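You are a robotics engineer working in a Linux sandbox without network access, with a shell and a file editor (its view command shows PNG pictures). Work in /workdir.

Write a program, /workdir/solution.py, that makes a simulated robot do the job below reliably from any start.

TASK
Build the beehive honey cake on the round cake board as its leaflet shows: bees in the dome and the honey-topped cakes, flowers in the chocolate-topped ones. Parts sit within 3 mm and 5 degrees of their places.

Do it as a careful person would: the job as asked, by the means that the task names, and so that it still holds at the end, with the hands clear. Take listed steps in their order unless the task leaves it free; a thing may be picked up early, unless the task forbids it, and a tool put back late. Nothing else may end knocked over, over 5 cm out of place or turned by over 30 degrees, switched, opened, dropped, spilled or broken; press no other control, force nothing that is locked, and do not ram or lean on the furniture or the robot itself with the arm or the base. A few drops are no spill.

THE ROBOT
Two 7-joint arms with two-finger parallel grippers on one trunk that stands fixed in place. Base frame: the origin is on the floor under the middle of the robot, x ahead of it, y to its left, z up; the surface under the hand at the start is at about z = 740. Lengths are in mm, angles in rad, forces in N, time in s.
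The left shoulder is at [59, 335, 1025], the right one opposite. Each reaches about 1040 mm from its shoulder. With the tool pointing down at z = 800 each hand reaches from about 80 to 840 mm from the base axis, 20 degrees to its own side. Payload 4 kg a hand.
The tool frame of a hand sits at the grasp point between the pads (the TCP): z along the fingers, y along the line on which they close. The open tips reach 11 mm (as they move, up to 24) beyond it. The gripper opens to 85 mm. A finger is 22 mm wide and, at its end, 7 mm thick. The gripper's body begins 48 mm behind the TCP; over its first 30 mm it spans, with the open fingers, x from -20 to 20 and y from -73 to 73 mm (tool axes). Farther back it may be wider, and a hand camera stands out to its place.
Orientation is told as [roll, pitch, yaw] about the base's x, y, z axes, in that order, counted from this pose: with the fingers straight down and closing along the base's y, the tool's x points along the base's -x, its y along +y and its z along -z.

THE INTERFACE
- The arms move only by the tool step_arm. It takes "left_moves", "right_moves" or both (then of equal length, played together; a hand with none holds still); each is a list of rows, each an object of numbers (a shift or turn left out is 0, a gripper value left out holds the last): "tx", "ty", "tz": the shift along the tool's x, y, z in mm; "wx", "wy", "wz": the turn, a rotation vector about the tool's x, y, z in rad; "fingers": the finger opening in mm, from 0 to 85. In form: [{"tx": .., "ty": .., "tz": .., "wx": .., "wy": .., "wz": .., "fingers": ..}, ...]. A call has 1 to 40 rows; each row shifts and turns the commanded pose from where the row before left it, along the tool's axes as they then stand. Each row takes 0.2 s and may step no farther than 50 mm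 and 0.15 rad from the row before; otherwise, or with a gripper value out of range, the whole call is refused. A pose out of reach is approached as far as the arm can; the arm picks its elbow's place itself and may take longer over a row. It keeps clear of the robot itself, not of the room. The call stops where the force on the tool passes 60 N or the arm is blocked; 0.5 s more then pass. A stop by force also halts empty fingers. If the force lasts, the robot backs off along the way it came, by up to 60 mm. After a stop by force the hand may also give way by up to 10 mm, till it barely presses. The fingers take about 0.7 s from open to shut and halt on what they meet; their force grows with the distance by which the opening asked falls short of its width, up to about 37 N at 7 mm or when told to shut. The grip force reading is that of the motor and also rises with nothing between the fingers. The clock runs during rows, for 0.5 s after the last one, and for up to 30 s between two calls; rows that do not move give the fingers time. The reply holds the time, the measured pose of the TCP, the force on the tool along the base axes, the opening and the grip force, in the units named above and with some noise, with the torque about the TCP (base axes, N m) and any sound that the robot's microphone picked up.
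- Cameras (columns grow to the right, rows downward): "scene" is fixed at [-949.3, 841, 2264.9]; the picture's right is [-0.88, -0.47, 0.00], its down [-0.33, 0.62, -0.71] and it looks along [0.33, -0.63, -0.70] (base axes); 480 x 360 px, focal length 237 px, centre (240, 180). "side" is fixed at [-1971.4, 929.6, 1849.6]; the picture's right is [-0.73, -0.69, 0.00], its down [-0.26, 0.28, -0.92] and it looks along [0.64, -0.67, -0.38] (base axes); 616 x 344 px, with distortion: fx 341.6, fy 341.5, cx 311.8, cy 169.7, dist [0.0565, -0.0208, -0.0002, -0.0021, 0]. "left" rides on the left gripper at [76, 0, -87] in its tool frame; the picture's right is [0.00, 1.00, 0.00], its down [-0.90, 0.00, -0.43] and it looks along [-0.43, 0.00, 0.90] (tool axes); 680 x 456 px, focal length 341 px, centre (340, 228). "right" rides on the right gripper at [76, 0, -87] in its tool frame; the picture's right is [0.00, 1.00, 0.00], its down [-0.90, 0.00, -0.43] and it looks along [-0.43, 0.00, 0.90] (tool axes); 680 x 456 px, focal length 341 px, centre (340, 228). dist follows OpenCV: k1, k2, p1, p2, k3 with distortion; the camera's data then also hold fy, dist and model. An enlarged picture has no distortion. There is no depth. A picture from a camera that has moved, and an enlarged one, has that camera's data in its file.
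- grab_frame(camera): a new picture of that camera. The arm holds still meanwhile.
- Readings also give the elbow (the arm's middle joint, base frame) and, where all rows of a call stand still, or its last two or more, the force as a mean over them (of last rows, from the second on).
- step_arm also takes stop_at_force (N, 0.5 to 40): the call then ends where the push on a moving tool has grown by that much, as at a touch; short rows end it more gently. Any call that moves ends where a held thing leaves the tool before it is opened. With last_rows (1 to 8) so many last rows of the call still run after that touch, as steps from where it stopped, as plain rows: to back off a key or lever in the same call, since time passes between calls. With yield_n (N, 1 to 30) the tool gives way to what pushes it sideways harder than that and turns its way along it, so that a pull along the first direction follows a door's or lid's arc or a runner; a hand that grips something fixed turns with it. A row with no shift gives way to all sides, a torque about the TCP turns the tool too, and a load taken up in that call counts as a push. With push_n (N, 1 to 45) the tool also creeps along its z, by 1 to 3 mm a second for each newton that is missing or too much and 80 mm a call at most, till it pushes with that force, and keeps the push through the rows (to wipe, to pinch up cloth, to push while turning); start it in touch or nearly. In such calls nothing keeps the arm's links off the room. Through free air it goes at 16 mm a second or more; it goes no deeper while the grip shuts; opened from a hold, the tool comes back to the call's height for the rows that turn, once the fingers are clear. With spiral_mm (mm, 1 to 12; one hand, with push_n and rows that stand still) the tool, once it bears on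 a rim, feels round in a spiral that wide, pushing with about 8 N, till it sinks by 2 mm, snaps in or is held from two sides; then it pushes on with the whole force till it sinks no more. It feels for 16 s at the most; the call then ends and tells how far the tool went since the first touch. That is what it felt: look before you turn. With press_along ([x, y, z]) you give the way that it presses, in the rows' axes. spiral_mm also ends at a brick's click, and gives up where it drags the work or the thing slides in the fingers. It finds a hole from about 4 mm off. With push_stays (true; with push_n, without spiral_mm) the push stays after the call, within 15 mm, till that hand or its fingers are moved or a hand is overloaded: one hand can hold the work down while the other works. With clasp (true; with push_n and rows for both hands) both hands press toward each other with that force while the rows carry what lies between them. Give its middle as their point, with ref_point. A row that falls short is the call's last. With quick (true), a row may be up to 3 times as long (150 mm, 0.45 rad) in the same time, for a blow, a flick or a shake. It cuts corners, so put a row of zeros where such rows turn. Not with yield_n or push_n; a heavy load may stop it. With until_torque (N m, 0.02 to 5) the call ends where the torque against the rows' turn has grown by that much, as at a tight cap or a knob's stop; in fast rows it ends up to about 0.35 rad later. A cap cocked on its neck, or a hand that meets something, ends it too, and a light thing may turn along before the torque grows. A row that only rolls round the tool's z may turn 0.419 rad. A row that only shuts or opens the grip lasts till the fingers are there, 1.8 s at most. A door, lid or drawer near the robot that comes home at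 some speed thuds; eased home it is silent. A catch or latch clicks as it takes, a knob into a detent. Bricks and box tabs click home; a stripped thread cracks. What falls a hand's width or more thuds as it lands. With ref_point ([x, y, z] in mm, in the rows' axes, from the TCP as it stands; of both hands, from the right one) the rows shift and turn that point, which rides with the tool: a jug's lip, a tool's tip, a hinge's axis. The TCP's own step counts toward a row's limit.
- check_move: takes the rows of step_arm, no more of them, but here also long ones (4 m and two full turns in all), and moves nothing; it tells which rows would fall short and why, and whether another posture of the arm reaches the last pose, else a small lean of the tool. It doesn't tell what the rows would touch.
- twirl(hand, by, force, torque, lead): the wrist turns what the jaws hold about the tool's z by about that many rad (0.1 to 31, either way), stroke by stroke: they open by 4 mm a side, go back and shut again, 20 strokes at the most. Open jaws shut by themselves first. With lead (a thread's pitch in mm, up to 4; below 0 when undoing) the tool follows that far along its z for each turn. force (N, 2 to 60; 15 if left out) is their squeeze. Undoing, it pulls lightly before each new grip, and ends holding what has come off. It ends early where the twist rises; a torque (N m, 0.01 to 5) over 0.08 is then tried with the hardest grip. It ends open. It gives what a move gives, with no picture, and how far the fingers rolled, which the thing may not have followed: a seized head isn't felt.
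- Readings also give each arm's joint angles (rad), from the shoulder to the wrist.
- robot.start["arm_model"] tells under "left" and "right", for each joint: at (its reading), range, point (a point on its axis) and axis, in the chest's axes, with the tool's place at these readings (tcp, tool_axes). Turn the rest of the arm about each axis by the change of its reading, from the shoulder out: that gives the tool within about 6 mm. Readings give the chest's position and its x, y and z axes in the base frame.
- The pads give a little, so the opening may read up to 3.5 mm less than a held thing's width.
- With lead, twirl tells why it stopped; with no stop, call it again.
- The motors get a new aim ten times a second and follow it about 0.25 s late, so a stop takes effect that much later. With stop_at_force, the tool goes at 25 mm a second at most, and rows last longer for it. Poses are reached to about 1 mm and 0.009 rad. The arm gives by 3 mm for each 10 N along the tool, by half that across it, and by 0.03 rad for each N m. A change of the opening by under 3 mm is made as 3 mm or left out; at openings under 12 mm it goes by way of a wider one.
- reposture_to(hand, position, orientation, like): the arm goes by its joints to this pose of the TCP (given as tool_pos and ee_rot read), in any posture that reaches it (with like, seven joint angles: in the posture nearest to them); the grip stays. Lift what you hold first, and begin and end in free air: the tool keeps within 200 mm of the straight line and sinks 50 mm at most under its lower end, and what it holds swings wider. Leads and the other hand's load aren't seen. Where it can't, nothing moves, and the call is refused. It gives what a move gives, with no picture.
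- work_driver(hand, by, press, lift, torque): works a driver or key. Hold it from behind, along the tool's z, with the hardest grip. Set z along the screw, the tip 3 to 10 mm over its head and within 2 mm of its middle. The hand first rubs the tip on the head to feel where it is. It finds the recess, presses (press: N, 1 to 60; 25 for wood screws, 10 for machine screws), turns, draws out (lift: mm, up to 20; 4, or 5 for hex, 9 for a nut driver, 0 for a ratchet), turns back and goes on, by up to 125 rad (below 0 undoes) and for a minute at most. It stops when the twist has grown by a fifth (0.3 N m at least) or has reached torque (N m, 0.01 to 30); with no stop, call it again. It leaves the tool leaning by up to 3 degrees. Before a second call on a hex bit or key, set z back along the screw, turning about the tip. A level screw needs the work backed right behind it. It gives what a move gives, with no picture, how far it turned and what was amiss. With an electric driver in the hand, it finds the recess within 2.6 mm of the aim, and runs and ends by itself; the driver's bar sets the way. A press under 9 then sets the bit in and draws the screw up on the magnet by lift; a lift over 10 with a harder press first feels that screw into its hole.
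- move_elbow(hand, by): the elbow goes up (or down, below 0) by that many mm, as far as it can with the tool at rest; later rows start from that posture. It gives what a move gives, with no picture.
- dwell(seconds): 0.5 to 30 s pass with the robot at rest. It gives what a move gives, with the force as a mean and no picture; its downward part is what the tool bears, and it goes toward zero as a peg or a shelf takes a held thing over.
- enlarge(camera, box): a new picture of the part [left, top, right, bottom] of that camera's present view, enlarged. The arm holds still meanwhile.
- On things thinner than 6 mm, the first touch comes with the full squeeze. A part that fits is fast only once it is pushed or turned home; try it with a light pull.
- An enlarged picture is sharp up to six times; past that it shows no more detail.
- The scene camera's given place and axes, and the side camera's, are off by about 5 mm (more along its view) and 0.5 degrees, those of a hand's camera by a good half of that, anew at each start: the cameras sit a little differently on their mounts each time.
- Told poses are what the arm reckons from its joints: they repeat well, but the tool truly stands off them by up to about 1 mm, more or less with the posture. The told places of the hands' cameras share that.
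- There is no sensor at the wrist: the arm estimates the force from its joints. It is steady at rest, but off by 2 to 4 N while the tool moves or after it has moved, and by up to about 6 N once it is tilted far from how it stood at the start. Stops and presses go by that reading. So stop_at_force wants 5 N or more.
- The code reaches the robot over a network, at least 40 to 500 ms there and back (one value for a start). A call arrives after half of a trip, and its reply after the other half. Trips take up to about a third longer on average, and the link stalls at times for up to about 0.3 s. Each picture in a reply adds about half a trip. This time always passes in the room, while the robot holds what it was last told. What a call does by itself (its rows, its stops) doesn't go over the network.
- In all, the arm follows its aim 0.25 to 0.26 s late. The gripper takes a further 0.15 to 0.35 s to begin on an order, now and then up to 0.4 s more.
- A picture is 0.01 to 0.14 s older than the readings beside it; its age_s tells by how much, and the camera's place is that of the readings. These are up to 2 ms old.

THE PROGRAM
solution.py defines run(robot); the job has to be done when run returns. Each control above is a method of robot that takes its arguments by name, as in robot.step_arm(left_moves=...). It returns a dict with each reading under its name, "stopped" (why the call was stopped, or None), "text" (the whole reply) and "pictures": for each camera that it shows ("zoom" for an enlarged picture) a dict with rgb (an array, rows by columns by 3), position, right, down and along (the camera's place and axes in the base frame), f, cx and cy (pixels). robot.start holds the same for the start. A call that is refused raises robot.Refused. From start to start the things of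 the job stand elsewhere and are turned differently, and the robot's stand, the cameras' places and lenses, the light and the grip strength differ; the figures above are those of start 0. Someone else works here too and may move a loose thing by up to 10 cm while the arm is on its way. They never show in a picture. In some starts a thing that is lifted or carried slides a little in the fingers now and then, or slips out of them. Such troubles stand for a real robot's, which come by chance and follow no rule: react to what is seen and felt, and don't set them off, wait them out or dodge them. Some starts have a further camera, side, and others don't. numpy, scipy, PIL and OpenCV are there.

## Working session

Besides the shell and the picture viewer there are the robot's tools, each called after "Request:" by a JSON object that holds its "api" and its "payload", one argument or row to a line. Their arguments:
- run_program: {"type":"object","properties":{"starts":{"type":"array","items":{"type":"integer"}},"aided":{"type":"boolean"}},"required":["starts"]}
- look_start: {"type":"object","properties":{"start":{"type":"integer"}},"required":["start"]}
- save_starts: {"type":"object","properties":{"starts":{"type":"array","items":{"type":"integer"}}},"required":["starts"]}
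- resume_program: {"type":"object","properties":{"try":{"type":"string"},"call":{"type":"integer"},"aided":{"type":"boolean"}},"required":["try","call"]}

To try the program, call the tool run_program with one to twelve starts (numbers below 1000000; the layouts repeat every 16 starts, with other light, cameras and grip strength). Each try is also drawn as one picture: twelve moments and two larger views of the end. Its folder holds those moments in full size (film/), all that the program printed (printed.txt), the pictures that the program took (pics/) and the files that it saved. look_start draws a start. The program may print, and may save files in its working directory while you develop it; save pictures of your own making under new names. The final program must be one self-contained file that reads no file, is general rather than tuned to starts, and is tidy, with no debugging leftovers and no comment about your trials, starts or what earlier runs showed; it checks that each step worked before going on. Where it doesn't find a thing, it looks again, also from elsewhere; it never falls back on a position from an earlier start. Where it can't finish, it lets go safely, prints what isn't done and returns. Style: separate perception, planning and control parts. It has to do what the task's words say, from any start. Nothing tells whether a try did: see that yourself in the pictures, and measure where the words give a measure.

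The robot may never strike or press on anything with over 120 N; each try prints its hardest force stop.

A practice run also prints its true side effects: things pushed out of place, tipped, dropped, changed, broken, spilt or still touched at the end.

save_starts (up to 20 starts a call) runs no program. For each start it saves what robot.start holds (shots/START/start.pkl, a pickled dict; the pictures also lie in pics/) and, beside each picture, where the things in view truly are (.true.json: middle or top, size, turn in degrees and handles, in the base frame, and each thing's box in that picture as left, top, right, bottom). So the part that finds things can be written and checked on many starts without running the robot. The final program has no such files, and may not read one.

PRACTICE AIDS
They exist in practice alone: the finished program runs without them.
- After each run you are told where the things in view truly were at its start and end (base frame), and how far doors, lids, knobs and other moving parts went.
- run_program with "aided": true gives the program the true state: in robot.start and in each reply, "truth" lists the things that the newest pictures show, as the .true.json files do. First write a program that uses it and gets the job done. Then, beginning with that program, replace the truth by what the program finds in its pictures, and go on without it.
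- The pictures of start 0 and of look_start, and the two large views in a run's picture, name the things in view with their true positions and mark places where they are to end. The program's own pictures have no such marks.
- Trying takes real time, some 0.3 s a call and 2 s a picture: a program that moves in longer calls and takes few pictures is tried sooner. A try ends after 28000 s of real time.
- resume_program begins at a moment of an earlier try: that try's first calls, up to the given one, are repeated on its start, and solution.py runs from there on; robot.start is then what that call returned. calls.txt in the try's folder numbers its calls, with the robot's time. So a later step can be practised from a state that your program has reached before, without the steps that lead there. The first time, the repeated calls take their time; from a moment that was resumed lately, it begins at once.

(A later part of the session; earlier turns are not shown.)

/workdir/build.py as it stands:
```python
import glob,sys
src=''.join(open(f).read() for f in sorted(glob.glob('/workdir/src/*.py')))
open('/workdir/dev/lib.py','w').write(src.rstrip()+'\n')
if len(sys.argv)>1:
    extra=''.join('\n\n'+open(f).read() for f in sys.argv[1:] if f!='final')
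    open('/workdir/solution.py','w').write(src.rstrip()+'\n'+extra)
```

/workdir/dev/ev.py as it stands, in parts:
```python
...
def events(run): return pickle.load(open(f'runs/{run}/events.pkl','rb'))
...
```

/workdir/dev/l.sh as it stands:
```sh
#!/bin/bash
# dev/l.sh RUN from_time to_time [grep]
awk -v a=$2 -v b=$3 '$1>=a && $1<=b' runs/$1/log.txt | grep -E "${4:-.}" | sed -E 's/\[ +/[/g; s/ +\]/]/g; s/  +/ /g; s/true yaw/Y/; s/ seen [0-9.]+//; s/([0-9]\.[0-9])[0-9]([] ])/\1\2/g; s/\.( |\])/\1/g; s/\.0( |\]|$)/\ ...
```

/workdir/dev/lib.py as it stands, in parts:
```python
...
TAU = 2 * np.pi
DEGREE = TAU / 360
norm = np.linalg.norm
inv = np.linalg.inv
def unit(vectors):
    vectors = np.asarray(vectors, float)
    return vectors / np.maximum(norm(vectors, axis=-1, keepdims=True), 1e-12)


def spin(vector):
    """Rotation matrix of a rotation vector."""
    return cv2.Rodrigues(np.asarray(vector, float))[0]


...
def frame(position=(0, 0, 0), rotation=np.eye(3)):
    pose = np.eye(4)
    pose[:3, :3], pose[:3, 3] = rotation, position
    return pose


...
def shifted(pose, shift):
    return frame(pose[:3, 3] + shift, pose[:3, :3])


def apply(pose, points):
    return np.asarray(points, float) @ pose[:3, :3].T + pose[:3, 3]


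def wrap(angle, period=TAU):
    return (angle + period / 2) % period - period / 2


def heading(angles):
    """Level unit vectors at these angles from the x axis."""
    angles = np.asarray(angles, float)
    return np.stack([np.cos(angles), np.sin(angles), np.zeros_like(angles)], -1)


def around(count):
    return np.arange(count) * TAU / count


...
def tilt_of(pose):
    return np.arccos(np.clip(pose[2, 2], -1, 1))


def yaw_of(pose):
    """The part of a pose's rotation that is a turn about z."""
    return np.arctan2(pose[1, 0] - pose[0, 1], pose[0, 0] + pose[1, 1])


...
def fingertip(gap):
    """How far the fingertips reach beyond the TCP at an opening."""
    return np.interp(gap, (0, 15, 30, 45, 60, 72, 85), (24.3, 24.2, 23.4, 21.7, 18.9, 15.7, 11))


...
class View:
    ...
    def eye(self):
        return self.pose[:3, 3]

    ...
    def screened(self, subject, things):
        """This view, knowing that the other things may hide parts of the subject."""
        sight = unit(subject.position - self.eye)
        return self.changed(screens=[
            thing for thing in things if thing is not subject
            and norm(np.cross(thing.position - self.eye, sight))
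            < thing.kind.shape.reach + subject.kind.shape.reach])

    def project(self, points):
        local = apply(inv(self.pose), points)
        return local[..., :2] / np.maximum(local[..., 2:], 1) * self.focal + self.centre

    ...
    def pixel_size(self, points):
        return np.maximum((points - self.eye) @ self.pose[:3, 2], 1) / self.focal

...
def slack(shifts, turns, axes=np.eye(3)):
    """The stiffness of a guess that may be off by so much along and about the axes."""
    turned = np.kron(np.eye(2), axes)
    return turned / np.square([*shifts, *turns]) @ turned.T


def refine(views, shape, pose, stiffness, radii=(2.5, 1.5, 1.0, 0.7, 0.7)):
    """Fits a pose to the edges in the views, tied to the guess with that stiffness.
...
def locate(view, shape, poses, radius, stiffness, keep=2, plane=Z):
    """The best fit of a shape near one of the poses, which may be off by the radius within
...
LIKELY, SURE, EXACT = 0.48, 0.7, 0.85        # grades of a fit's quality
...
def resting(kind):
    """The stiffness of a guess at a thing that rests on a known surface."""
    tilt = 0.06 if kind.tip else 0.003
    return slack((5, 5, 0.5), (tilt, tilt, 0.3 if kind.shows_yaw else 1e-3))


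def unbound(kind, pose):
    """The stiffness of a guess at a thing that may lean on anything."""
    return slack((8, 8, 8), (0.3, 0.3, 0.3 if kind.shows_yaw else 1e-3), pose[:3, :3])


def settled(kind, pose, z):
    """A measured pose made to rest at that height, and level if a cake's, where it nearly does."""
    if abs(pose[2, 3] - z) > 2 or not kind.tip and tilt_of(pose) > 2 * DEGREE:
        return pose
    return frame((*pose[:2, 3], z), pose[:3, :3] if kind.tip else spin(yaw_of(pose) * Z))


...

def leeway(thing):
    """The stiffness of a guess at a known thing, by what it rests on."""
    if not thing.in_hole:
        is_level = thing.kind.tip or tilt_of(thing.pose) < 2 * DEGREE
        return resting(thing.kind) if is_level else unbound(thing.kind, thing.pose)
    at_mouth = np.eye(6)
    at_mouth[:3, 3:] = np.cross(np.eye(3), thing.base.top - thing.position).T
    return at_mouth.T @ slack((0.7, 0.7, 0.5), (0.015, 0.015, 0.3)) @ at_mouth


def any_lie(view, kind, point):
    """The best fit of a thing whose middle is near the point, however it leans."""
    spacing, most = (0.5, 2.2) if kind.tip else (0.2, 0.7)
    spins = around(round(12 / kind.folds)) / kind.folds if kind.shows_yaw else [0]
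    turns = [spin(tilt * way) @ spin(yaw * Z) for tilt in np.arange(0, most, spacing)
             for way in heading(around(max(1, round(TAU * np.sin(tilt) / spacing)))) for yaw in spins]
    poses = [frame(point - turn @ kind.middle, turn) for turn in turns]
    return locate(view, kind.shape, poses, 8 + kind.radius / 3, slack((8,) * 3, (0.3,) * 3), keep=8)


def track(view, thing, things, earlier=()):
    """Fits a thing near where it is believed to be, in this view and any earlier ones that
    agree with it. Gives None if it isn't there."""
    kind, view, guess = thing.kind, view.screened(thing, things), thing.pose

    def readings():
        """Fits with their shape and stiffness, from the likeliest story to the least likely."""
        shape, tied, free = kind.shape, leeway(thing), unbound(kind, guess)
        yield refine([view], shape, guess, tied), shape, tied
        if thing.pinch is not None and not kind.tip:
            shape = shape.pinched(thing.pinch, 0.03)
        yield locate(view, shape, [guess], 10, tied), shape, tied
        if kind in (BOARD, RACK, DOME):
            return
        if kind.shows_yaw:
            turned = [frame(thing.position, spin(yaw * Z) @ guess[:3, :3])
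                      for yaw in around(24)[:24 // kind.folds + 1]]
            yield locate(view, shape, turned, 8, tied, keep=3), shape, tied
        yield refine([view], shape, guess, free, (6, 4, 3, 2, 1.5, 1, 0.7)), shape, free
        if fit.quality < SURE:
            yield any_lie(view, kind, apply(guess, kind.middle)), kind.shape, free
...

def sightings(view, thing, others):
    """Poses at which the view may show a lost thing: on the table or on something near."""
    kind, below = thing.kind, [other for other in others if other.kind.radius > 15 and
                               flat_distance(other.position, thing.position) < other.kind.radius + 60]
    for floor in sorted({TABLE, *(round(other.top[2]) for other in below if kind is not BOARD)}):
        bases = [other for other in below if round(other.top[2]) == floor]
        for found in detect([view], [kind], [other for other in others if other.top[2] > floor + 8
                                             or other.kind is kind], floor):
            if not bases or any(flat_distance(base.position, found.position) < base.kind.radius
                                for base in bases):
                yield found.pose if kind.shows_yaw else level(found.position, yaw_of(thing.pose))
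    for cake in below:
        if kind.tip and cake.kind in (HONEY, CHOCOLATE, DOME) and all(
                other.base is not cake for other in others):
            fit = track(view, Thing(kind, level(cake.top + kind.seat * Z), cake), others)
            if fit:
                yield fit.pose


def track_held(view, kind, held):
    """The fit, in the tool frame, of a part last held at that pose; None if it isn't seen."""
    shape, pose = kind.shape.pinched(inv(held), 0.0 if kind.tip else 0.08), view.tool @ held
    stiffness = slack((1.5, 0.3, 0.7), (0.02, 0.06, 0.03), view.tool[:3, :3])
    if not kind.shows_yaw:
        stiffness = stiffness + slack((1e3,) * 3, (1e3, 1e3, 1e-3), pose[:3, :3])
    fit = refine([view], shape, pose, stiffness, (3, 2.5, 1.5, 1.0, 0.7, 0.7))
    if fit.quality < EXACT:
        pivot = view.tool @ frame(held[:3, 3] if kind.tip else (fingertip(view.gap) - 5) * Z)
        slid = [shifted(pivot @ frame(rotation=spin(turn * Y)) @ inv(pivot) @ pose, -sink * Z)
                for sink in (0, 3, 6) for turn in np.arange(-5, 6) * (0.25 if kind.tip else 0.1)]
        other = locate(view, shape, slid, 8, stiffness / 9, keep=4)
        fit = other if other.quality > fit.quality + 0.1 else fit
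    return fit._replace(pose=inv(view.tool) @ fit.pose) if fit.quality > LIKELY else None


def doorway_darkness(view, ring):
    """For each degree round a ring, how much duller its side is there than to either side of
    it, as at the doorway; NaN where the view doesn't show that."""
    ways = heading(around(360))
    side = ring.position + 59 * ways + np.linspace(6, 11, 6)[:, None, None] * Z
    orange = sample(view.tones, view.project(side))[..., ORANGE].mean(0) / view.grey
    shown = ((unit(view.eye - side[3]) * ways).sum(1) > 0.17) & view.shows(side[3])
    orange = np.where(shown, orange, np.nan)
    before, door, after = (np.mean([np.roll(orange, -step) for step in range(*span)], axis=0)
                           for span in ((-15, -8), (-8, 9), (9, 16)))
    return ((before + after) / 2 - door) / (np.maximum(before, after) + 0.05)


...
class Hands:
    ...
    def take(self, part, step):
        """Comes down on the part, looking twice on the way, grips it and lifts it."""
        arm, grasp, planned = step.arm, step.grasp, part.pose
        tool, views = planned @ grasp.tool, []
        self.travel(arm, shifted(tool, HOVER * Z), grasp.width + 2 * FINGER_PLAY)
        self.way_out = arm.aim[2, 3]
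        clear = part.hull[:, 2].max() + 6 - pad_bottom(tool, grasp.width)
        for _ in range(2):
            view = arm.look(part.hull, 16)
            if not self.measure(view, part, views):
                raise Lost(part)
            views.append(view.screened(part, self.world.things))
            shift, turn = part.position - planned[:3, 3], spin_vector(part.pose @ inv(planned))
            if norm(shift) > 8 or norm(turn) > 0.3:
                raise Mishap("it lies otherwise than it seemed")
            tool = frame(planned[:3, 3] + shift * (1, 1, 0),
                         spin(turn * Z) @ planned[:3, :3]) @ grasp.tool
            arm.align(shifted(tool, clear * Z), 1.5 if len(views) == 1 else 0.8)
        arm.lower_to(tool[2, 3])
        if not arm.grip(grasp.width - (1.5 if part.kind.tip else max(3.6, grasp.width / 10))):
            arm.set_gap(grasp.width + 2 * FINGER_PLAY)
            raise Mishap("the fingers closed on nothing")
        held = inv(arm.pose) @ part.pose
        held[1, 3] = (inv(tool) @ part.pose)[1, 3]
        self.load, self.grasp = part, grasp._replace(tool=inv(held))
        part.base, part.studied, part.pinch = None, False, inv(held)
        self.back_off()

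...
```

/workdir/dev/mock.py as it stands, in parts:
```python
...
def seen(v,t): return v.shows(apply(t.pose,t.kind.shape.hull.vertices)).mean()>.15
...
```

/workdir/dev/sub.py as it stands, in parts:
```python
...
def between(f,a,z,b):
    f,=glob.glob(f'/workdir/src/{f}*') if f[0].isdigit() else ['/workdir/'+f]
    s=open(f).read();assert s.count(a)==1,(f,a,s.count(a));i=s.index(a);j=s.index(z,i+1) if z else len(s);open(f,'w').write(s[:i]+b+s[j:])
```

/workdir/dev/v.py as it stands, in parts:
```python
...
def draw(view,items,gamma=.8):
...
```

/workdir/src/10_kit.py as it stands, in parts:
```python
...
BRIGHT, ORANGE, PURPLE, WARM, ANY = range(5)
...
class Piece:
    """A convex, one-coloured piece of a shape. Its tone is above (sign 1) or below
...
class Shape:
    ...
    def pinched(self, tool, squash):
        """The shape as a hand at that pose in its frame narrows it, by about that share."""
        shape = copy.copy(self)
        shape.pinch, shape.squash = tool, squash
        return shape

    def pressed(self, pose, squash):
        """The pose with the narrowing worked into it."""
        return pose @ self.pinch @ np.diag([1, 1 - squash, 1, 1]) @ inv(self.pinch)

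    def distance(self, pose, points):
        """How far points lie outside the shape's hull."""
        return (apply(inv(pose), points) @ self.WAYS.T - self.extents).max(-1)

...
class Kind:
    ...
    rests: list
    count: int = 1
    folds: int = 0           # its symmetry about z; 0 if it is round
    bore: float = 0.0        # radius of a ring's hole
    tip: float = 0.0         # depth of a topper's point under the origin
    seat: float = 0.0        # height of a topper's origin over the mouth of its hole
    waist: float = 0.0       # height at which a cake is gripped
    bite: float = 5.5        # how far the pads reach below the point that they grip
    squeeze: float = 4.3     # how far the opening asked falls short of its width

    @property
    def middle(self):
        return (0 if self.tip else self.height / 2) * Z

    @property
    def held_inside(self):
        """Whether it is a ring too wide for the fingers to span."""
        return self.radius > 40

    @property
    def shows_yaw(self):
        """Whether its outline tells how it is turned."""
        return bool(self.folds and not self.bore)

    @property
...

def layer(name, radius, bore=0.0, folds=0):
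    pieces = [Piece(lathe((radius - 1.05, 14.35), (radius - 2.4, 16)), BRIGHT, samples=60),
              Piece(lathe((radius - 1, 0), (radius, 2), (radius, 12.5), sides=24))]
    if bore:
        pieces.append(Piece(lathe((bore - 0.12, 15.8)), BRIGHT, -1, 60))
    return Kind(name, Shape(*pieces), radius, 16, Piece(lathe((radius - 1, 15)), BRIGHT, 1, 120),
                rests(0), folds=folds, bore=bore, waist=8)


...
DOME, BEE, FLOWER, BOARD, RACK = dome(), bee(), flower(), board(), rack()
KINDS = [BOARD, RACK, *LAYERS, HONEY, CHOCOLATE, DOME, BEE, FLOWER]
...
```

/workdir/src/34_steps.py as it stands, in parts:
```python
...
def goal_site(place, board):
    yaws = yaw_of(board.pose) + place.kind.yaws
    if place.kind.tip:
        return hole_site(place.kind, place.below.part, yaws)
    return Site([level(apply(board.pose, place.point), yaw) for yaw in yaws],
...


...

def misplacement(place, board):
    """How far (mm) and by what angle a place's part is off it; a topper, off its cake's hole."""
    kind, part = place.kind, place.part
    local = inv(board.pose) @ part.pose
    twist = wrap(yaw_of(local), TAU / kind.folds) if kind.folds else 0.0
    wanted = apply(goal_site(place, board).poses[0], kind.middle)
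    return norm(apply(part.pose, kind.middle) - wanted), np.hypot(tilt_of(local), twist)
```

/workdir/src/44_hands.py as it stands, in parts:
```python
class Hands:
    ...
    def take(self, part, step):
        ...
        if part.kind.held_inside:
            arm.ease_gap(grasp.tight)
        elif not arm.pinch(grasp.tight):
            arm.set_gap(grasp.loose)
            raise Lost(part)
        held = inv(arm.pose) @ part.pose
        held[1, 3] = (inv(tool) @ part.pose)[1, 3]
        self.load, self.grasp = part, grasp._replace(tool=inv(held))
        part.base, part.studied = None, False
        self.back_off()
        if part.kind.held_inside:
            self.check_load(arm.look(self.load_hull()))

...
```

```bash
cd /workdir; python3 - <<'E'
from dev.sub import *
sub('10','bore=bore, waist=8)','bore=bore, waist=8, squeeze=4.4 if bore else 5.6)')
sub('10','squeeze: float = 4.3 ','squeeze: float = 4.4 ')
sub('44','''        part.base, part.studied = None, False
''','''        part.base, part.studied, part.pinch = None, False, inv(held)
''')
between('27','def leeway(','def sightings(','''def leeway(thing):
    """The stiffness of a guess at a known thing, by what it rests on."""
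    if not thing.in_hole:
        return resting(thing.kind)
    at_mouth = np.eye(6)
    at_mouth[:3, 3:] = np.cross(np.eye(3), thing.base.top - thing.position).T
    return at_mouth.T @ slack((0.7, 0.7, 0.5), (0.015, 0.015, 0.3)) @ at_mouth


def likeliest(fits, margin=0.06):
    """The best of fits that come in the order of their likelihood: a later one has to be better
    by the margin, and none is asked for after an exact one."""
    best = None
    for fit in fits:
        if not best or fit.quality > best.quality + margin:
            best = fit
        if best.quality > EXACT:
            break
    return best


def track(view, thing, things, earlier=()):
    """Fits a thing that still rests as it did, near where it is believed to be, in this view and
    any earlier ones that agree with it. Gives None if it isn't there."""
    kind, view, guess, tied = thing.kind, view.screened(thing, things), thing.pose, leeway(thing)

    def fits():
        yield refine([view], kind.shape, guess, tied)
        if thing.pinch is not None and kind.squash:
            yield refine([view], kind.shape.pinched(thing.pinch, kind.squash / 2), guess, tied)
        if not earlier:
            turns = kind.shows_yaw and kind not in (BOARD, RACK)
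            poses = [frame(thing.position, spin(yaw * Z) @ guess[:3, :3])
                     for yaw in around(24)[:24 // kind.folds + 1 if turns else 1]]
            yield locate(view, kind.shape, poses, 10, tied, keep=3)

    fit = likeliest(fits())
    if fit.quality < (LIKELY if kind is BOARD else LIKELY + 0.1) or fit.seen < 0.15:
        return None
    if earlier and not fit.squash:
        joint = refine([view, *earlier], kind.shape, fit.pose, tied, radii=(1.5, 1.2, 0.8, 0.7))
        fit = joint if joint.quality > fit.quality - 0.12 else fit
    return fit._replace(pose=settled(kind, fit.pose, guess[2, 3]))


def any_lie(view, kind, point):
    """The best fit of a thing whose middle is near the point, however it leans."""
    spacing, most = (0.5, 2.7) if kind.tip else (0.2, 0.7)
    spins = around(round(12 / kind.folds)) / kind.folds if kind.shows_yaw else [0]
    turns = [spin(tilt * way) @ spin(yaw * Z) for tilt in np.arange(0, most, spacing)
             for way in heading(around(max(1, round(TAU * np.sin(tilt) / spacing)))) for yaw in spins]
    poses, loose = [frame(point - turn @ kind.middle, turn) for turn in turns], slack((8,) * 3, (0.3,) * 3)
    fit = locate(view, kind.shape, poses, 8 + kind.radius / 3, loose, keep=8)
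    if kind is not BEE:
        return fit
    rolled = [fit.pose @ frame(rotation=spin(roll * X)) for roll in around(24)]
    return likeliest([fit, locate(view, kind.shape, rolled, 3, loose, keep=4)], 0)


def triangulate(first, second, kind, pose):
    """The fit to both views of a thing that the first shows in this pose, at any distance."""
    along, across = (unit(pose[:3, 3] - view.eye) for view in (first, second))
    rough = locate(second, kind.shape, [pose], 15, slack((0.3,) * 3, (0.01,) * 3),
                   plane=unit(across - along * (along @ across)))
    return refine([first, second], kind.shape, rough.pose, unbound(kind, pose),
                  radii=(4, 3, 2, 1.5, 1, 0.7))


def examine(views, thing, things):
    """Fits a thing near where it is believed to be, however it lies, to two views from different
    sides. Gives None if it isn't there."""
    kind, views = thing.kind, [view.screened(thing, things) for view in views]

    def fits():
        for view in views:
            fit = refine(views, kind.shape, (track(view, thing, things) or thing).pose, leeway(thing))
            yield fit._replace(pose=settled(kind, fit.pose, thing.pose[2, 3]))
        if kind is not BOARD:
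            yield triangulate(*views, kind, thing.pose)
            for first, second in (views, views[::-1]):
                lie = any_lie(first, kind, apply(thing.pose, kind.middle))
                yield triangulate(first, second, kind, lie.pose)

    fit = likeliest(fits())
    return fit if fit.quality > (LIKELY if kind is BOARD else LIKELY + 0.1) else None


''')
between('27','def track_held(','def doorway_darkness(','''def track_held(view, kind, held):
    """The fit, in the tool frame, of a part last held at that pose; None if it isn't seen.
    Only a part that has plainly moved is sought where it may have slid to."""
    shape, pose = kind.shape.pinched(inv(held), kind.squash), view.tool @ held
    stiffness = slack((1.5, 0.3, 0.3), (0.02, 0.06, 0.03), view.tool[:3, :3])
    if not kind.shows_yaw:
        stiffness = stiffness + slack((1e3,) * 3, (1e3, 1e3, 1e-3), pose[:3, :3])
    fit = refine([view], shape, pose, stiffness, (3, 2.5, 1.5, 1.0, 0.7, 0.7))
    stayed = np.less(deviation(kind, fit.pose, pose), (2, 5 * DEGREE)).all()
    if fit.quality < (EXACT if not stayed else SURE + 0.1 if kind.tip else SURE - 0.1):
        pivot = view.tool @ frame(held[:3, 3] if kind.tip else (fingertip(view.gap) - 5) * Z)
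        slid = [shifted(pivot @ frame(rotation=spin(turn * Y)) @ inv(pivot) @ pose, -sink * Z)
                for sink in (0, 3, 6) for turn in np.arange(-5, 6) * (0.25 if kind.tip else 0.1)]
        other = locate(view, shape, slid, 8, stiffness / 9, keep=4)
        if other.quality > fit.quality + 0.1 and deviation(kind, other.pose, pose)[0] < 12:
            fit = other
    return fit._replace(pose=inv(view.tool) @ fit.pose) if fit.quality > LIKELY else None


''')
sub('10','''    @property
    def shows_yaw(self):''','''    @property
    def squash(self):
        """The share by which the fingers narrow it."""
        return 0.0 if self.tip or self.held_inside else 0.08

    @property
    def shows_yaw(self):''')
sub('10','''def layer(name''','''def deviation(kind, pose, wanted):
    """How far (mm) and by what angle a part's pose is off another, given its symmetry."""
    local = inv(wanted) @ pose
    twist = wrap(yaw_of(local), TAU / kind.folds) if kind.folds else 0.0
    return norm(apply(local, kind.middle) - kind.middle), np.hypot(tilt_of(local), twist)


def layer(name''')
between('34','def misplacement(','# =====','''def misplacement(place, board):
    """How far (mm) and by what angle a place's part is off it; a topper, off its cake's hole."""
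    return deviation(place.kind, place.part.pose, goal_site(place, board).poses[0])


''')
E
python3 build.py; (time python3 -m dev.q3 017_start10 > /tmp/a.txt) 2>&1 | grep real & python3 -m dev.q3 017_start11 013_start2 > /tmp/b.txt; wait; cat /tmp/a.txt | cut -c13- | head -90; cat /tmp/b.txt
```

```text
real	0m33.864s
48 doorway layer held q 0.63 [2.7  5.18 0.32] tilt 2 +4.2 yaw +0.0
49 doorway layer held q 0.66 [3.14 5.2  0.57] tilt 1 +4.1 yaw +0.0
54 widest plain layer held q 0.66 [ 1.39  6.22 -0.11] tilt 1 +4.3 yaw +0.0
55 widest plain layer held q 0.69 [1.19 6.24 0.16] tilt 1 +4.4 yaw +0.0
59 wide layer held q 0.60 [ 4.3   2.72 -2.93] tilt 0 +4.8 yaw +0.0
60 wide layer held q 0.63 [ 4.17  2.09 -1.3 ] tilt 1 +3.7 yaw +0.0
64 medium layer held q 0.62 [-5.12  2.63 -7.57] tilt 0 +4.6 yaw +0.0
65 medium layer held q 0.64 [-4.09 -0.31 -4.79] tilt 0 +2.9 yaw +0.0
86 honey-topped cake held q 0.93 [ -2.6   -4.86 -11.18] tilt 6 -5.7 yaw +1.1
87 honey-topped cake based MISS 11
96 honey-topped cake held q 0.97 [ -2.98  -4.91 -10.75] tilt 7 -6.7 yaw -0.1
97 honey-topped cake based q 0.65 [-0.59 -3.51 -4.  ] tilt 11 -11.0 yaw +0.4
98 honey-topped cake based q 0.72 [-0.18 -2.11 -4.24] tilt 11 +1.6 yaw +0.8
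133 sugar bee table FALSE 0.99 90
134 sugar bee table FALSE 0.99 90
135 sugar bee held FALSE 0.95 90
136 sugar bee held FALSE 0.95 90
157 honey-topped cake based MISS 0
230 sugar bee held FALSE 0.88 1
230 honey-topped cake based MISS 0
231 sugar bee held FALSE 0.93 1
231 honey-topped cake based q 0.96 [ 3.14 -7.16  1.32] tilt 0 +0.0 yaw -0.2
245 honey-topped cake held q 0.94 [ 1.22 -1.76  1.44] tilt 0 +1.0 yaw -0.8
248 honey-topped cake held q 0.91 [-0.27 -1.6  -2.03] tilt 1 +0.6 yaw -0.8
249 honey-topped cake based MISS 30
250 honey-topped cake based q 0.90 [-0.86  0.6   0.32] tilt 30 -0.5 yaw -3.5
251 honey-topped cake based q 0.86 [-1.15  1.63  1.88] tilt 30 +0.2 yaw -3.5
252 honey-topped cake held q 0.59 [-0.07 -2.43 -0.71] tilt 12 -4.6 yaw +4.8
253 honey-topped cake held q 0.64 [-0.   -3.03 -0.15] tilt 6 -5.5 yaw +3.7
258 honey-topped cake held q 0.98 [ 1.89 -0.04  0.84] tilt 24 +0.3 yaw -4.3
259 honey-topped cake held MISS 23
261 honey-topped cake held q 0.80 [ 0.02 -0.9  -2.83] tilt 8 -5.4 yaw +0.8
262 honey-topped cake based MISS 29
263 honey-topped cake based q 0.95 [-0.43 -1.17 -3.32] tilt 29 -1.4 yaw -3.5
264 honey-topped cake based q 0.94 [-0.56 -0.81 -2.46] tilt 29 -0.7 yaw -3.5
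265 honey-topped cake held q 0.62 [-1.17 -2.85 -1.24] tilt 11 -3.0 yaw +3.1
266 honey-topped cake held q 0.64 [-1.02 -3.21 -0.68] tilt 5 -4.5 yaw +3.5
272 honey-topped cake held q 0.96 [ 1.42  1.39 -2.44] tilt 22 -0.6 yaw +1.5
279 honey-topped cake based MISS 24
284 honey-topped cake held q 0.60 [ -5.49 -13.01 -12.27] tilt 5 -1.1 yaw -2.6
285 honey-topped cake held FALSE 0.69 7
286 honey-topped cake held FALSE 0.68 8
290 honey-topped cake held q 0.72 [ 0.24 -1.49 -3.4 ] tilt 6 -4.2 yaw -0.9
291 honey-topped cake held q 0.95 [-2.35 -4.71 -9.84] tilt 6 -5.2 yaw +0.1
291 board table MISS 0
292 honey-topped cake based MISS 32
293 honey-topped cake based q 0.95 [ 0.59 -0.8  -2.58] tilt 32 -1.7 yaw -3.6
294 honey-topped cake based q 0.97 [ 0.67 -0.6  -2.77] tilt 32 -1.9 yaw -3.4
295 honey-topped cake held MISS 17
305 honey-topped cake based MISS 26
306 honey-topped cake based q 0.93 [ 1.36 -0.11  0.45] tilt 26 +0.2 yaw -4.6
307 honey-topped cake based q 0.97 [ 1.07 -0.61 -0.41] tilt 26 -1.1 yaw -4.5
308 honey-topped cake held q 0.58 [-6.87  7.03 -9.41] tilt 12 -5.0 yaw -6.4
309 honey-topped cake held FALSE 0.61 8
317 honey-topped cake based MISS 29
318 honey-topped cake based q 0.96 [ 0.45 -0.36 -0.98] tilt 29 -0.4 yaw -5.8
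319 honey-topped cake based q 0.95 [ 0.38 -0.31 -0.95] tilt 29 -0.4 yaw -5.7
320 honey-topped cake based q 0.66 [ 0.62  1.53 -0.84] tilt 24 +4.6 yaw -4.5
321 honey-topped cake based q 0.94 [ 0.22  0.4  -2.64] tilt 24 +1.2 yaw -3.4
322 honey-topped cake based q 0.97 [ 0.22 -0.44 -3.52] tilt 24 -0.2 yaw -3.7
323 honey-topped cake held q 0.68 [-0.52 -0.91 -3.02] tilt 23 +1.5 yaw -4.1
324 honey-topped cake held q 0.82 [ 1.67 -1.03 -2.71] tilt 3 +0.3 yaw -1.0
325 honey-topped cake held q 0.83 [ 1.86 -2.38 -3.9 ] tilt 4 -3.5 yaw -1.6
331 honey-topped cake based q 0.85 [-0.23 -0.33 -1.98] tilt 36 -1.5 yaw +4.2
332 honey-topped cake based q 1.00 [ 1.68 -1.82 -6.15] tilt 36 -6.5 yaw +3.6
333 honey-topped cake held q 0.54 [3.18 5.   2.04] tilt 16 -6.2 yaw -5.9
334 honey-topped cake held q 0.60 [2.54 3.42 1.82] tilt 16 -14.9 yaw -2.9
343 sugar flower table FALSE 1.00 1
344 sugar flower table FALSE 0.98 1
345 sugar flower held FALSE 0.99 1
346 sugar flower held FALSE 0.97 1
347 sugar flower based FALSE 1.00 1
348 sugar flower based FALSE 0.99 1
349 sugar flower based FALSE 0.98 1
350 sugar flower held FALSE 0.99 1
351 sugar flower held FALSE 1.00 1
352 sugar flower based FALSE 0.98 1
353 sugar flower based FALSE 0.93 1
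354 sugar flower based FALSE 0.82 1
355 sugar flower held FALSE 0.86 1
356 sugar flower held FALSE 0.83 1
357 sugar flower table FALSE 0.85 1
362 honey-topped cake held q 0.91 [ 0.3   0.76 -3.28] tilt 24 -4.5 yaw +3.1
385 honey-topped cake held q 0.78 [-1.23  1.09 -3.47] tilt 24 +0.7 yaw -2.2
389 honey-topped cake table q 0.92 [-2.78 -0.24 -3.5 ] tilt 0 +2.9 yaw -0.2
390 honey-topped cake held q 0.82 [-0.92  1.95 -3.7 ] tilt 3 -2.4 yaw -0.2
391 honey-topped cake held q 0.67 [-1.94  1.43 -2.58] tilt 2 +1.1 yaw -1.3
392 honey-topped cake held q 0.61 [ 1.58 -2.76 -4.53] tilt 22 -14.9 yaw -1.8
394 honey-topped cake held q 0.64 [ 0.17  0.07 -2.62] tilt 7 -2.4 yaw +0.8
395 honey-topped cake based MISS 27
017_start11 45 doorway layer held q 0.66 [-4.13 -4.13  0.48] tilt 1 +3.8 yaw +0.0
017_start11 46 doorway layer held q 0.71 [-4.62 -3.19 -0.45] tilt 1 +3.5 yaw +0.0
017_start11 51 widest plain layer held q 0.67 [-3.8   1.01 -5.69] tilt 1 +2.4 yaw +0.0
017_start11 52 widest plain layer held q 0.71 [1.45 4.44 1.25] tilt 0 +3.7 yaw +0.0
017_start11 56 widest plain layer based MISS 0
017_start11 59 widest plain layer held q 0.60 [-2.08  3.7  -2.63] tilt 1 +3.3 yaw +0.0
017_start11 60 widest plain layer held q 0.65 [ 1.06  4.89 -0.47] tilt 1 +3.9 yaw +0.0
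017_start11 64 wide layer held q 0.66 [-4.19  1.19 -6.33] tilt 1 +1.7 yaw +0.0
017_start11 65 wide layer held q 0.69 [-3.95  0.76 -5.56] tilt 0 +2.8 yaw +0.0
017_start11 71 medium layer held MISS 0
017_start11 96 board table MISS 0
017_start11 115 chocolate-topped cake held q 0.91 [ 1.84 -3.08  5.31] tilt 6 +3.8 yaw -0.7
017_start11 116 chocolate-topped cake held q 0.92 [ 1.31 -3.22  3.4 ] tilt 3 -2.7 yaw -0.3
017_start11 148 sugar bee table q 0.59 [-0.35  0.4  -0.2 ] tilt 90 -1.7 yaw -176.9
017_start11 151 sugar bee held q 0.88 [-0.66 -0.18  0.13] tilt 0 +2.2 yaw -3.6
017_start11 152 sugar bee held q 0.90 [ 0.1  -0.93  0.14] tilt 2 -1.9 yaw -3.5
017_start11 152 honey-topped cake based q 0.95 [-1.42  2.81  0.  ] tilt 0 +0.0 yaw -0.5
017_start11 185 doorway layer based q 1.00 [-0.07  2.92  1.  ] tilt 0 +0.0 yaw +0.0
017_start11 186 sugar bee based FALSE 0.94 1
017_start11 196 sugar flower based FALSE 0.98 0
013_start2 55 widest plain layer held q 0.56 [-1.07  4.91 -6.23] tilt 1 +2.4 yaw +0.0
013_start2 56 widest plain layer held q 0.61 [-1.74  4.35 -7.06] tilt 1 +1.7 yaw +0.0
013_start2 60 wide layer held MISS 1
013_start2 61 wide layer held MISS 1
013_start2 65 medium layer held q 0.65 [-1.24  5.14 -5.26] tilt 0 +3.1 yaw +0.0
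013_start2 66 medium layer held q 0.58 [-3.54  4.96 -6.53] tilt 2 +2.5 yaw +0.0
013_start2 116 sugar bee held q 0.95 [0.72 1.94 1.71] tilt 92 -1.6 yaw -1.4
013_start2 130 sugar bee held q 0.83 [-0.05  2.28 -3.12] tilt 6 -2.6 yaw +0.5
013_start2 131 sugar bee held q 0.76 [-0.39  2.92 -4.58] tilt 6 -3.7 yaw +0.6
013_start2 132 sugar bee based MISS 44
013_start2 146 dome based MISS 0
013_start2 147 sugar bee held MISS 19
013_start2 147 dome based MISS 0
013_start2 148 sugar bee held q 0.61 [-3.59 -3.83 -6.3 ] tilt 29 -15.2 yaw +1.0
013_start2 149 sugar bee based MISS 60
013_start2 151 sugar bee table FALSE 0.92 90
013_start2 152 sugar bee table FALSE 0.91 90
013_start2 153 sugar bee held FALSE 0.92 60
013_start2 154 sugar bee held FALSE 0.93 90
013_start2 155 sugar bee table FALSE 0.92 90
013_start2 156 sugar bee table FALSE 0.98 90
013_start2 157 sugar bee table FALSE 0.99 90
013_start2 158 sugar bee held FALSE 0.94 60
013_start2 159 sugar bee held FALSE 0.91 60
013_start2 160 sugar bee based FALSE 0.93 60
013_start2 161 sugar bee based FALSE 0.93 60
013_start2 162 sugar bee based FALSE 0.95 60
013_start2 163 sugar bee held FALSE 0.97 60
013_start2 163 dome based MISS 0
013_start2 164 sugar bee held FALSE 0.90 57
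013_start2 164 dome based MISS 1
013_start2 165 sugar bee based MISS 98
013_start2 166 sugar bee based q 0.60 [ 5.3   5.65 -7.59] tilt 98 -97.5 yaw -1.3
013_start2 167 sugar bee based MISS 98
013_start2 168 sugar bee held q 0.76 [ 0.47  0.2  -3.46] tilt 98 -25.2 yaw -1.3
013_start2 169 sugar bee held q 0.65 [ 2.67  0.48 -6.28] tilt 95 -43.3 yaw -5.1
013_start2 170 sugar bee based q 0.65 [ 6.59  0.68 -7.16] tilt 91 -89.5 yaw -1.7
013_start2 171 sugar bee based q 0.58 [ 6.64  0.87 -7.16] tilt 91 -89.8 yaw -2.9
013_start2 172 sugar bee based q 0.60 [ 6.54  0.61 -7.16] tilt 91 -90.7 yaw -2.2
013_start2 173 sugar bee held q 0.67 [ 0.13  1.76 -2.09] tilt 91 -6.3 yaw -7.9
013_start2 174 sugar bee held q 0.66 [-1.27  0.62 -5.29] tilt 87 -11.5 yaw -5.9
013_start2 175 sugar bee based q 0.62 [ 6.81 -0.16 -3.45] tilt 61 -60.0 yaw -0.4
013_start2 176 sugar bee based MISS 61
013_start2 177 sugar bee based MISS 61
013_start2 180 sugar bee based q 0.64 [ 5.9   1.32 -3.42] tilt 60 -59.6 yaw +0.4
013_start2 181 sugar bee based MISS 60
013_start2 182 sugar bee based MISS 60
013_start2 183 sugar bee held q 0.79 [ 0.32  1.79 -2.24] tilt 61 -5.6 yaw -4.2
013_start2 184 sugar bee held q 0.77 [ 0.46  2.09 -2.28] tilt 44 -4.3 yaw -1.9
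013_start2 185 sugar bee based MISS 62
013_start2 186 sugar bee based MISS 62
013_start2 187 sugar bee based MISS 62
013_start2 190 sugar bee based MISS 65
013_start2 232 sugar flower table FALSE 0.99 0
013_start2 233 sugar flower table FALSE 1.00 0
013_start2 234 sugar flower held FALSE 0.92 0
013_start2 235 sugar flower held FALSE 0.99 0
013_start2 236 sugar flower table FALSE 0.99 0
board     table  n 60 rms [0.4 0.4 0.4 0.  0.2] z -0.2 q 0.89 min 0.61 t 0.2
chocolate based  n 29 rms [0.4 0.4 0.6 0.  0.3] z +0.2 q 0.96 min 0.91 t 0.1
chocolate held   n 12 rms [0.3 0.5 0.8 0.6 0.3] z -0.1 q 0.93 min 0.87 t 0.2
chocolate table  n 15 rms [0.4 0.4 0.2 0.  0.3] z -0.0 q 0.95 min 0.93 t 0.0
dome      based  n 20 rms [0.5 0.4 0.9 1.5 0. ] z +0.4 q 0.81 min 0.64 t 0.1
dome      held   n  4 rms [0.8 0.6 0.9 0.9 0. ] z -0.6 q 0.84 min 0.82 t 0.0
dome      table  n  5 rms [0.2 0.6 0.5 0.  0. ] z -0.2 q 0.96 min 0.92 t 0.0
doorway l based  n  4 rms [0.6 0.6 0.1 0.  0. ] z -0.0 q 1.00 min 1.00 t 0.0
doorway l held   n  2 rms [1.  0.2 1.  2.8 0. ] z +0.3 q 0.50 min 0.49 t 0.3
doorway l table  n 10 rms [0.4 0.4 0.1 0.  0. ] z -0.1 q 1.00 min 1.00 t 0.1
honey-top based  n 28 rms [0.4 0.6 0.5 0.  0.3] z +0.1 q 0.95 min 0.81 t 0.1
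honey-top held   n 12 rms [0.6 0.7 0.8 0.8 0.4] z +0.4 q 0.95 min 0.80 t 0.0
honey-top table  n 12 rms [0.7 0.3 0.4 0.  0.1] z +0.2 q 0.96 min 0.82 t 0.1
medium la based  n  3 rms [0.7 0.7 1.6 0.  0. ] z +1.3 q 1.00 min 1.00 t 0.0
medium la held   n  1 rms [0.8 1.2 0.7 3.  0. ] z +0.7 q 0.50 min 0.50 t 0.3
medium la table  n  6 rms [0.2 0.4 0.1 0.  0. ] z -0.0 q 1.00 min 1.00 t 0.0
narrow la based  n  3 rms [0.3 0.3 1.7 0.  0. ] z +1.0 q 1.00 min 1.00 t 0.1
narrow la held   n  4 rms [0.2 0.4 0.7 0.7 0. ] z -0.3 q 0.98 min 0.93 t 0.1
narrow la table  n  4 rms [0.3 0.2 0.2 0.  0. ] z -0.1 q 1.00 min 1.00 t 0.1
solid lay based  n  3 rms [0.1 0.3 1.7 0.  0. ] z +1.0 q 1.00 min 1.00 t 0.0
solid lay held   n  4 rms [0.5 0.3 0.7 1.2 0. ] z -0.4 q 1.00 min 1.00 t 0.0
solid lay table  n  4 rms [0.4 0.2 0.2 0.  0. ] z -0.1 q 1.00 min 1.00 t 0.0
sugar bee based  n 28 rms [0.5 0.4 0.6 0.5 0.7] z +0.4 q 0.93 min 0.84 t 0.4
sugar bee held   n 28 rms [0.4 0.6 0.9 1.  1.1] z -0.0 q 0.92 min 0.79 t 0.5
sugar bee table  n 18 rms [0.7 0.8 0.2 0.3 0.6] z -0.0 q 0.97 min 0.91 t 0.1
sugar flo based  n 26 rms [0.5 0.8 0.9 0.3 0.2] z +0.8 q 0.98 min 0.96 t 0.1
sugar flo held   n 20 rms [0.6 0.9 0.5 0.9 0.3] z -0.2 q 0.97 min 0.92 t 0.1
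sugar flo table  n  8 rms [1.2 0.3 0.1 1.2 0.3] z +0.0 q 0.99 min 0.98 t 0.0
wide laye based  n  3 rms [0.8 0.5 1.7 0.  0. ] z +1.2 q 1.00 min 1.00 t 0.0
wide laye table  n  4 rms [0.3 0.3 0.3 0.  0. ] z +0.2 q 1.00 min 1.00 t 0.0
widest pl based  n  8 rms [0.6 0.4 1.9 0.  0. ] z +1.7 q 1.00 min 1.00 t 0.0
widest pl table  n  4 rms [0.5 0.3 0.1 0.  0. ] z +0.0 q 1.00 min 1.00 t 0.0Traceback (most recent call last):
  File "<stdin>", line 131, in <module>
  File "/workdir/dev/sub.py", line 7, in between
    s=open(f).read();assert s.count(a)==1,(f,a,s.count(a));i=s.index(a);j=s.index(z,i+1) if z else len(s);open(f,'w').write(s[:i]+b+s[j:])
                                                                          ~~~~~~~^^^^^^^
ValueError: substring not found
```

```bash
cd /workdir; python3 - <<'E'
from dev.sub import *
between('34','def misplacement(',None,'''def misplacement(place, board):
    """How far (mm) and by what angle a place's part is off it; a topper, off its cake's hole."""
    return deviation(place.kind, place.part.pose, goal_site(place, board).poses[0])


''')
E
python3 build.py; dev/l.sh 017_start10 0 9999 'PLAN honey| p(8[3-7]|9[3-8]) ' | head -16 | cut -c1-150; dev/l.sh 017_start11 0 9999 'PLAN choc| p11[3-7] ' | tail -9| cut -c1-150; python3 - <<'E'
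from dev.ev import *
ims=[]
for run,pics in(('017_start10',(85,95)),('017_start11',(115,110))):
    R=Run(run);E=events(run)
    for i in pics:
        v=R[i];e=[e for e in E if e['pic']==i and e['ev']=='held'][0];k=KINDS[e['kind']]
        sh=Shape(k.shape.pieces[0],Piece(k.shape.pieces[1].vertices,ANY,samples=60),k.shape.pieces[2]);p=sh.pinched(inv(e['held']),0).pressed(v.tool@e['held'],.08)
        im=draw(v,[(sh,p)]);q=v.project(apply(p,16*Z));h=42/v.pixel_size(p[:3,3])
        ims.append(cv2.warpAffine(im,np.array([[170/h,0,170-q[0]*170/h],[0,170/h,170-q[1]*170/h]]),(340,340)))
cv2.imwrite('view/a.png',np.hstack(ims))
E
```

```text
 315 c200 PLAN honey-topped cake [642 -416 740] 0s right cost 3.6 w44 lean 15 az 50 cam^ > goal lean 15 az 60 cam^
 319 c202 p83 honey-top [641.5 -415.4 740] yaw 19.9 tilt 0 q 0.8 d [0 0.2 0] ERR [-0.4 0.6 0] Y 20 tilt 0 foot 740
 321 c204 p84 honey-top [641.4 -415.4 740] yaw 19.9 tilt 0 q 0.8 d [-0.1 -0.1 0] ERR [-0.5 0.5 0] Y 20 tilt 0 foot 740
 335 c210 p85 held q 0.9 sq 0 d [-11.2 0.5 7.3] turn [-1.2 -6.1 -0.4] ERR [-3.6 -6.2 -9.9] Y 30 tilt 0 foot 811
 335 c210 p85 board [587.5 104.4 766] yaw -89.9 tilt 0 q 0.8 d [0.1 0.2 0] ERR [-0.5 0.4 0] Y -90 tilt 0 foot 740
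 337 c212 p86 held q 0.9 sq 0 d [-0.3 0.1 0.1] turn [-0.2 -0.4 -0.3] ERR [-2.6 -4.9 -11.2] Y 29 tilt 6 foot 778
 337 c212 p86 board [587.5 104.6 766] yaw -89.9 tilt 0 q 0.8 d [0 0.2 0] ERR [-0.5 0.6 0] Y -90 tilt 0 foot 740
 346 c219 p87 honey-top [669.4 157.9 764.7] yaw 29.9 tilt 12.2 q 0.8 d [3.2 7.6 4.7] ERR [-0.1 -0.1 0.4] Y 30 tilt 11 foot 758
 346 c219 PLAN honey-topped cake [669 158 765] 0s left cost 1.6 w44 lean 15 az 59 cam^ > goal lean 3 az -17 cam-
 383 c239 PLAN honey-topped cake [408 -286 740] 0s left cost 0.9 w44 lean 15 az -96 cam^ > goal lean 15 az 60 cam^
 390 c241 p93 honey-top [410 -286.5 740] yaw -5.7 tilt 0 q 0.9 d [1.9 -0.2 0] ERR [1 0.4 0] Y 114 tilt 0 foot 740
 391 c243 p94 honey-top [409.8 -286.6 740] yaw -5.8 tilt 0 q 0.9 d [-0.2 -0 0] ERR [0.9 0.4 0] Y 114 tilt 0 foot 740
 405 c250 p95 held q 0.9 sq 0 d [-11.6 0 7.2] turn [-0.3 -7.1 -1] ERR [-2.8 -5.9 -10.3] Y -90 tilt 0 foot 811
 405 c250 p95 board [588.4 104.6 766] yaw -89.7 tilt 0 q 0.8 d [0.2 0 0] ERR [0.5 0.7 0] Y -90 tilt 0 foot 740
 407 c252 p96 held q 0.9 sq 0 d [-0.3 0.1 0.2] turn [-0.2 -0.1 0.2] ERR [-3 -5 -10.9] Y -90 tilt 7 foot 778
 407 c252 p96 board [588.4 104.7 766] yaw -89.7 tilt 0 q 0.8 d [-0.1 0 0] ERR [0.4 0.7 0] Y -90 tilt 0 foot 740
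 560 c313 p113 chocolate [379.7 -0.5 740] yaw 67.2 tilt 0 q 0.9 d [-0.2 0.1 0] ERR [-0.3 0.4 0] Y -113 tilt 0 foot 740
 562 c315 p114 chocolate [379.7 -0.6 740] yaw 67.2 tilt 0 q 0.9 d [0 -0.1 0] ERR [-0.2 0.3 0] Y -113 tilt 0 foot 740
 578 c322 p115 held q 0.9 sq 0.1 d [4.3 -0 2.1] turn [0.1 8.9 -0.2] ERR [1.3 -2.1 3.3] Y 151 tilt 6 foot 803
 578 c322 p115 board [663.2 98.2 766] yaw -89.3 tilt 0 q 0.7 d [0.1 0.4 0] ERR [0.3 0.2 0] Y -89 tilt 0 foot 740
 581 c324 p116 held q 0.9 sq 0.1 d [-0.5 0.1 0.5] turn [-0 -0.1 -0.1] ERR [1.1 -2.9 3] Y 151 tilt 3 foot 766
 581 c324 p116 board [663 98.1 766] yaw -89.3 tilt 0 q 0.7 d [-0.2 -0.1 0] ERR [0.1 0.2 0] Y -89 tilt 0 foot 740
 591 c331 p117 chocolate [742.3 54.1 760] yaw -30.4 tilt 0 q 0.9 d [-0 0.5 0] ERR [0.4 0.1 0] Y 150 tilt 0 foot 760
 591 c331 PLAN chocolate-topped cake [709 -108 740] 0s left cost 1.2 w44 lean 26 az -55 cam^ > goal lean 26 az -59 cam^
 618 c347 PLAN chocolate-topped cake [456 -71 740] 0s left cost 0.4 w44 lean 0 az -42 cam- > goal lean 0 az -119 cam-
```

View /workdir/view/a.png

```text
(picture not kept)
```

```bash
cd /workdir; cat > dev/q5.py <<'E'
from dev.ba import *
import collections
st=collections.defaultdict(list)
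for run,n in(('017_start10',125),('017_start11',999),('013_start2',999)):
    R=Run(run);last=-9
    for e in events(run):
        if e['ev']!='held' or e['pic']>n: continue
        k=KINDS[e['kind']];first=e['pic']!=last+1;last=e['pic']
        if not k.squash or not first: continue
        v=R[e['pic']];f=refine([v],k.shape.pinched(inv(e['held']),.08),v.tool@e['held'],slack((1.5,.3,.05),(.02,.01,.03),v.tool[:3,:3]),(3,2.5,1.5,1,.7,.7))
        st[k.name].append('%.1f/%.1f/q%.0f'%(v.gap,(1-f.squash)*2*k.radius,100*f.quality))
for k,a in st.items(): print(k,*a)
E
python3 -m dev.q5
```

```text
narrow layer 67.6/67.7/q100 66.4/66.6/q100 67.3/68.9/q93
solid layer 52.1/51.5/q100 52.8/53.1/q100 54.1/54.4/q100
dome 36.9/36.8/q80 36.4/36.9/q86 36.4/35.9/q84
honey-topped cake 39.7/38.0/q76 39.7/39.8/q97 39.7/39.5/q77 40.0/40.5/q97 39.7/40.3/q94 40.0/40.4/q100 40.0/39.6/q80 40.0/40.1/q94 40.5/39.7/q100 40.1/39.8/q95 40.5/39.1/q84
chocolate-topped cake 40.3/39.7/q90 39.7/39.0/q93 39.7/40.4/q94 40.7/40.8/q88 40.0/37.8/q70 40.0/39.1/q55 40.0/40.0/q90 40.5/40.0/q94 40.1/39.7/q96 40.5/39.3/q98
```

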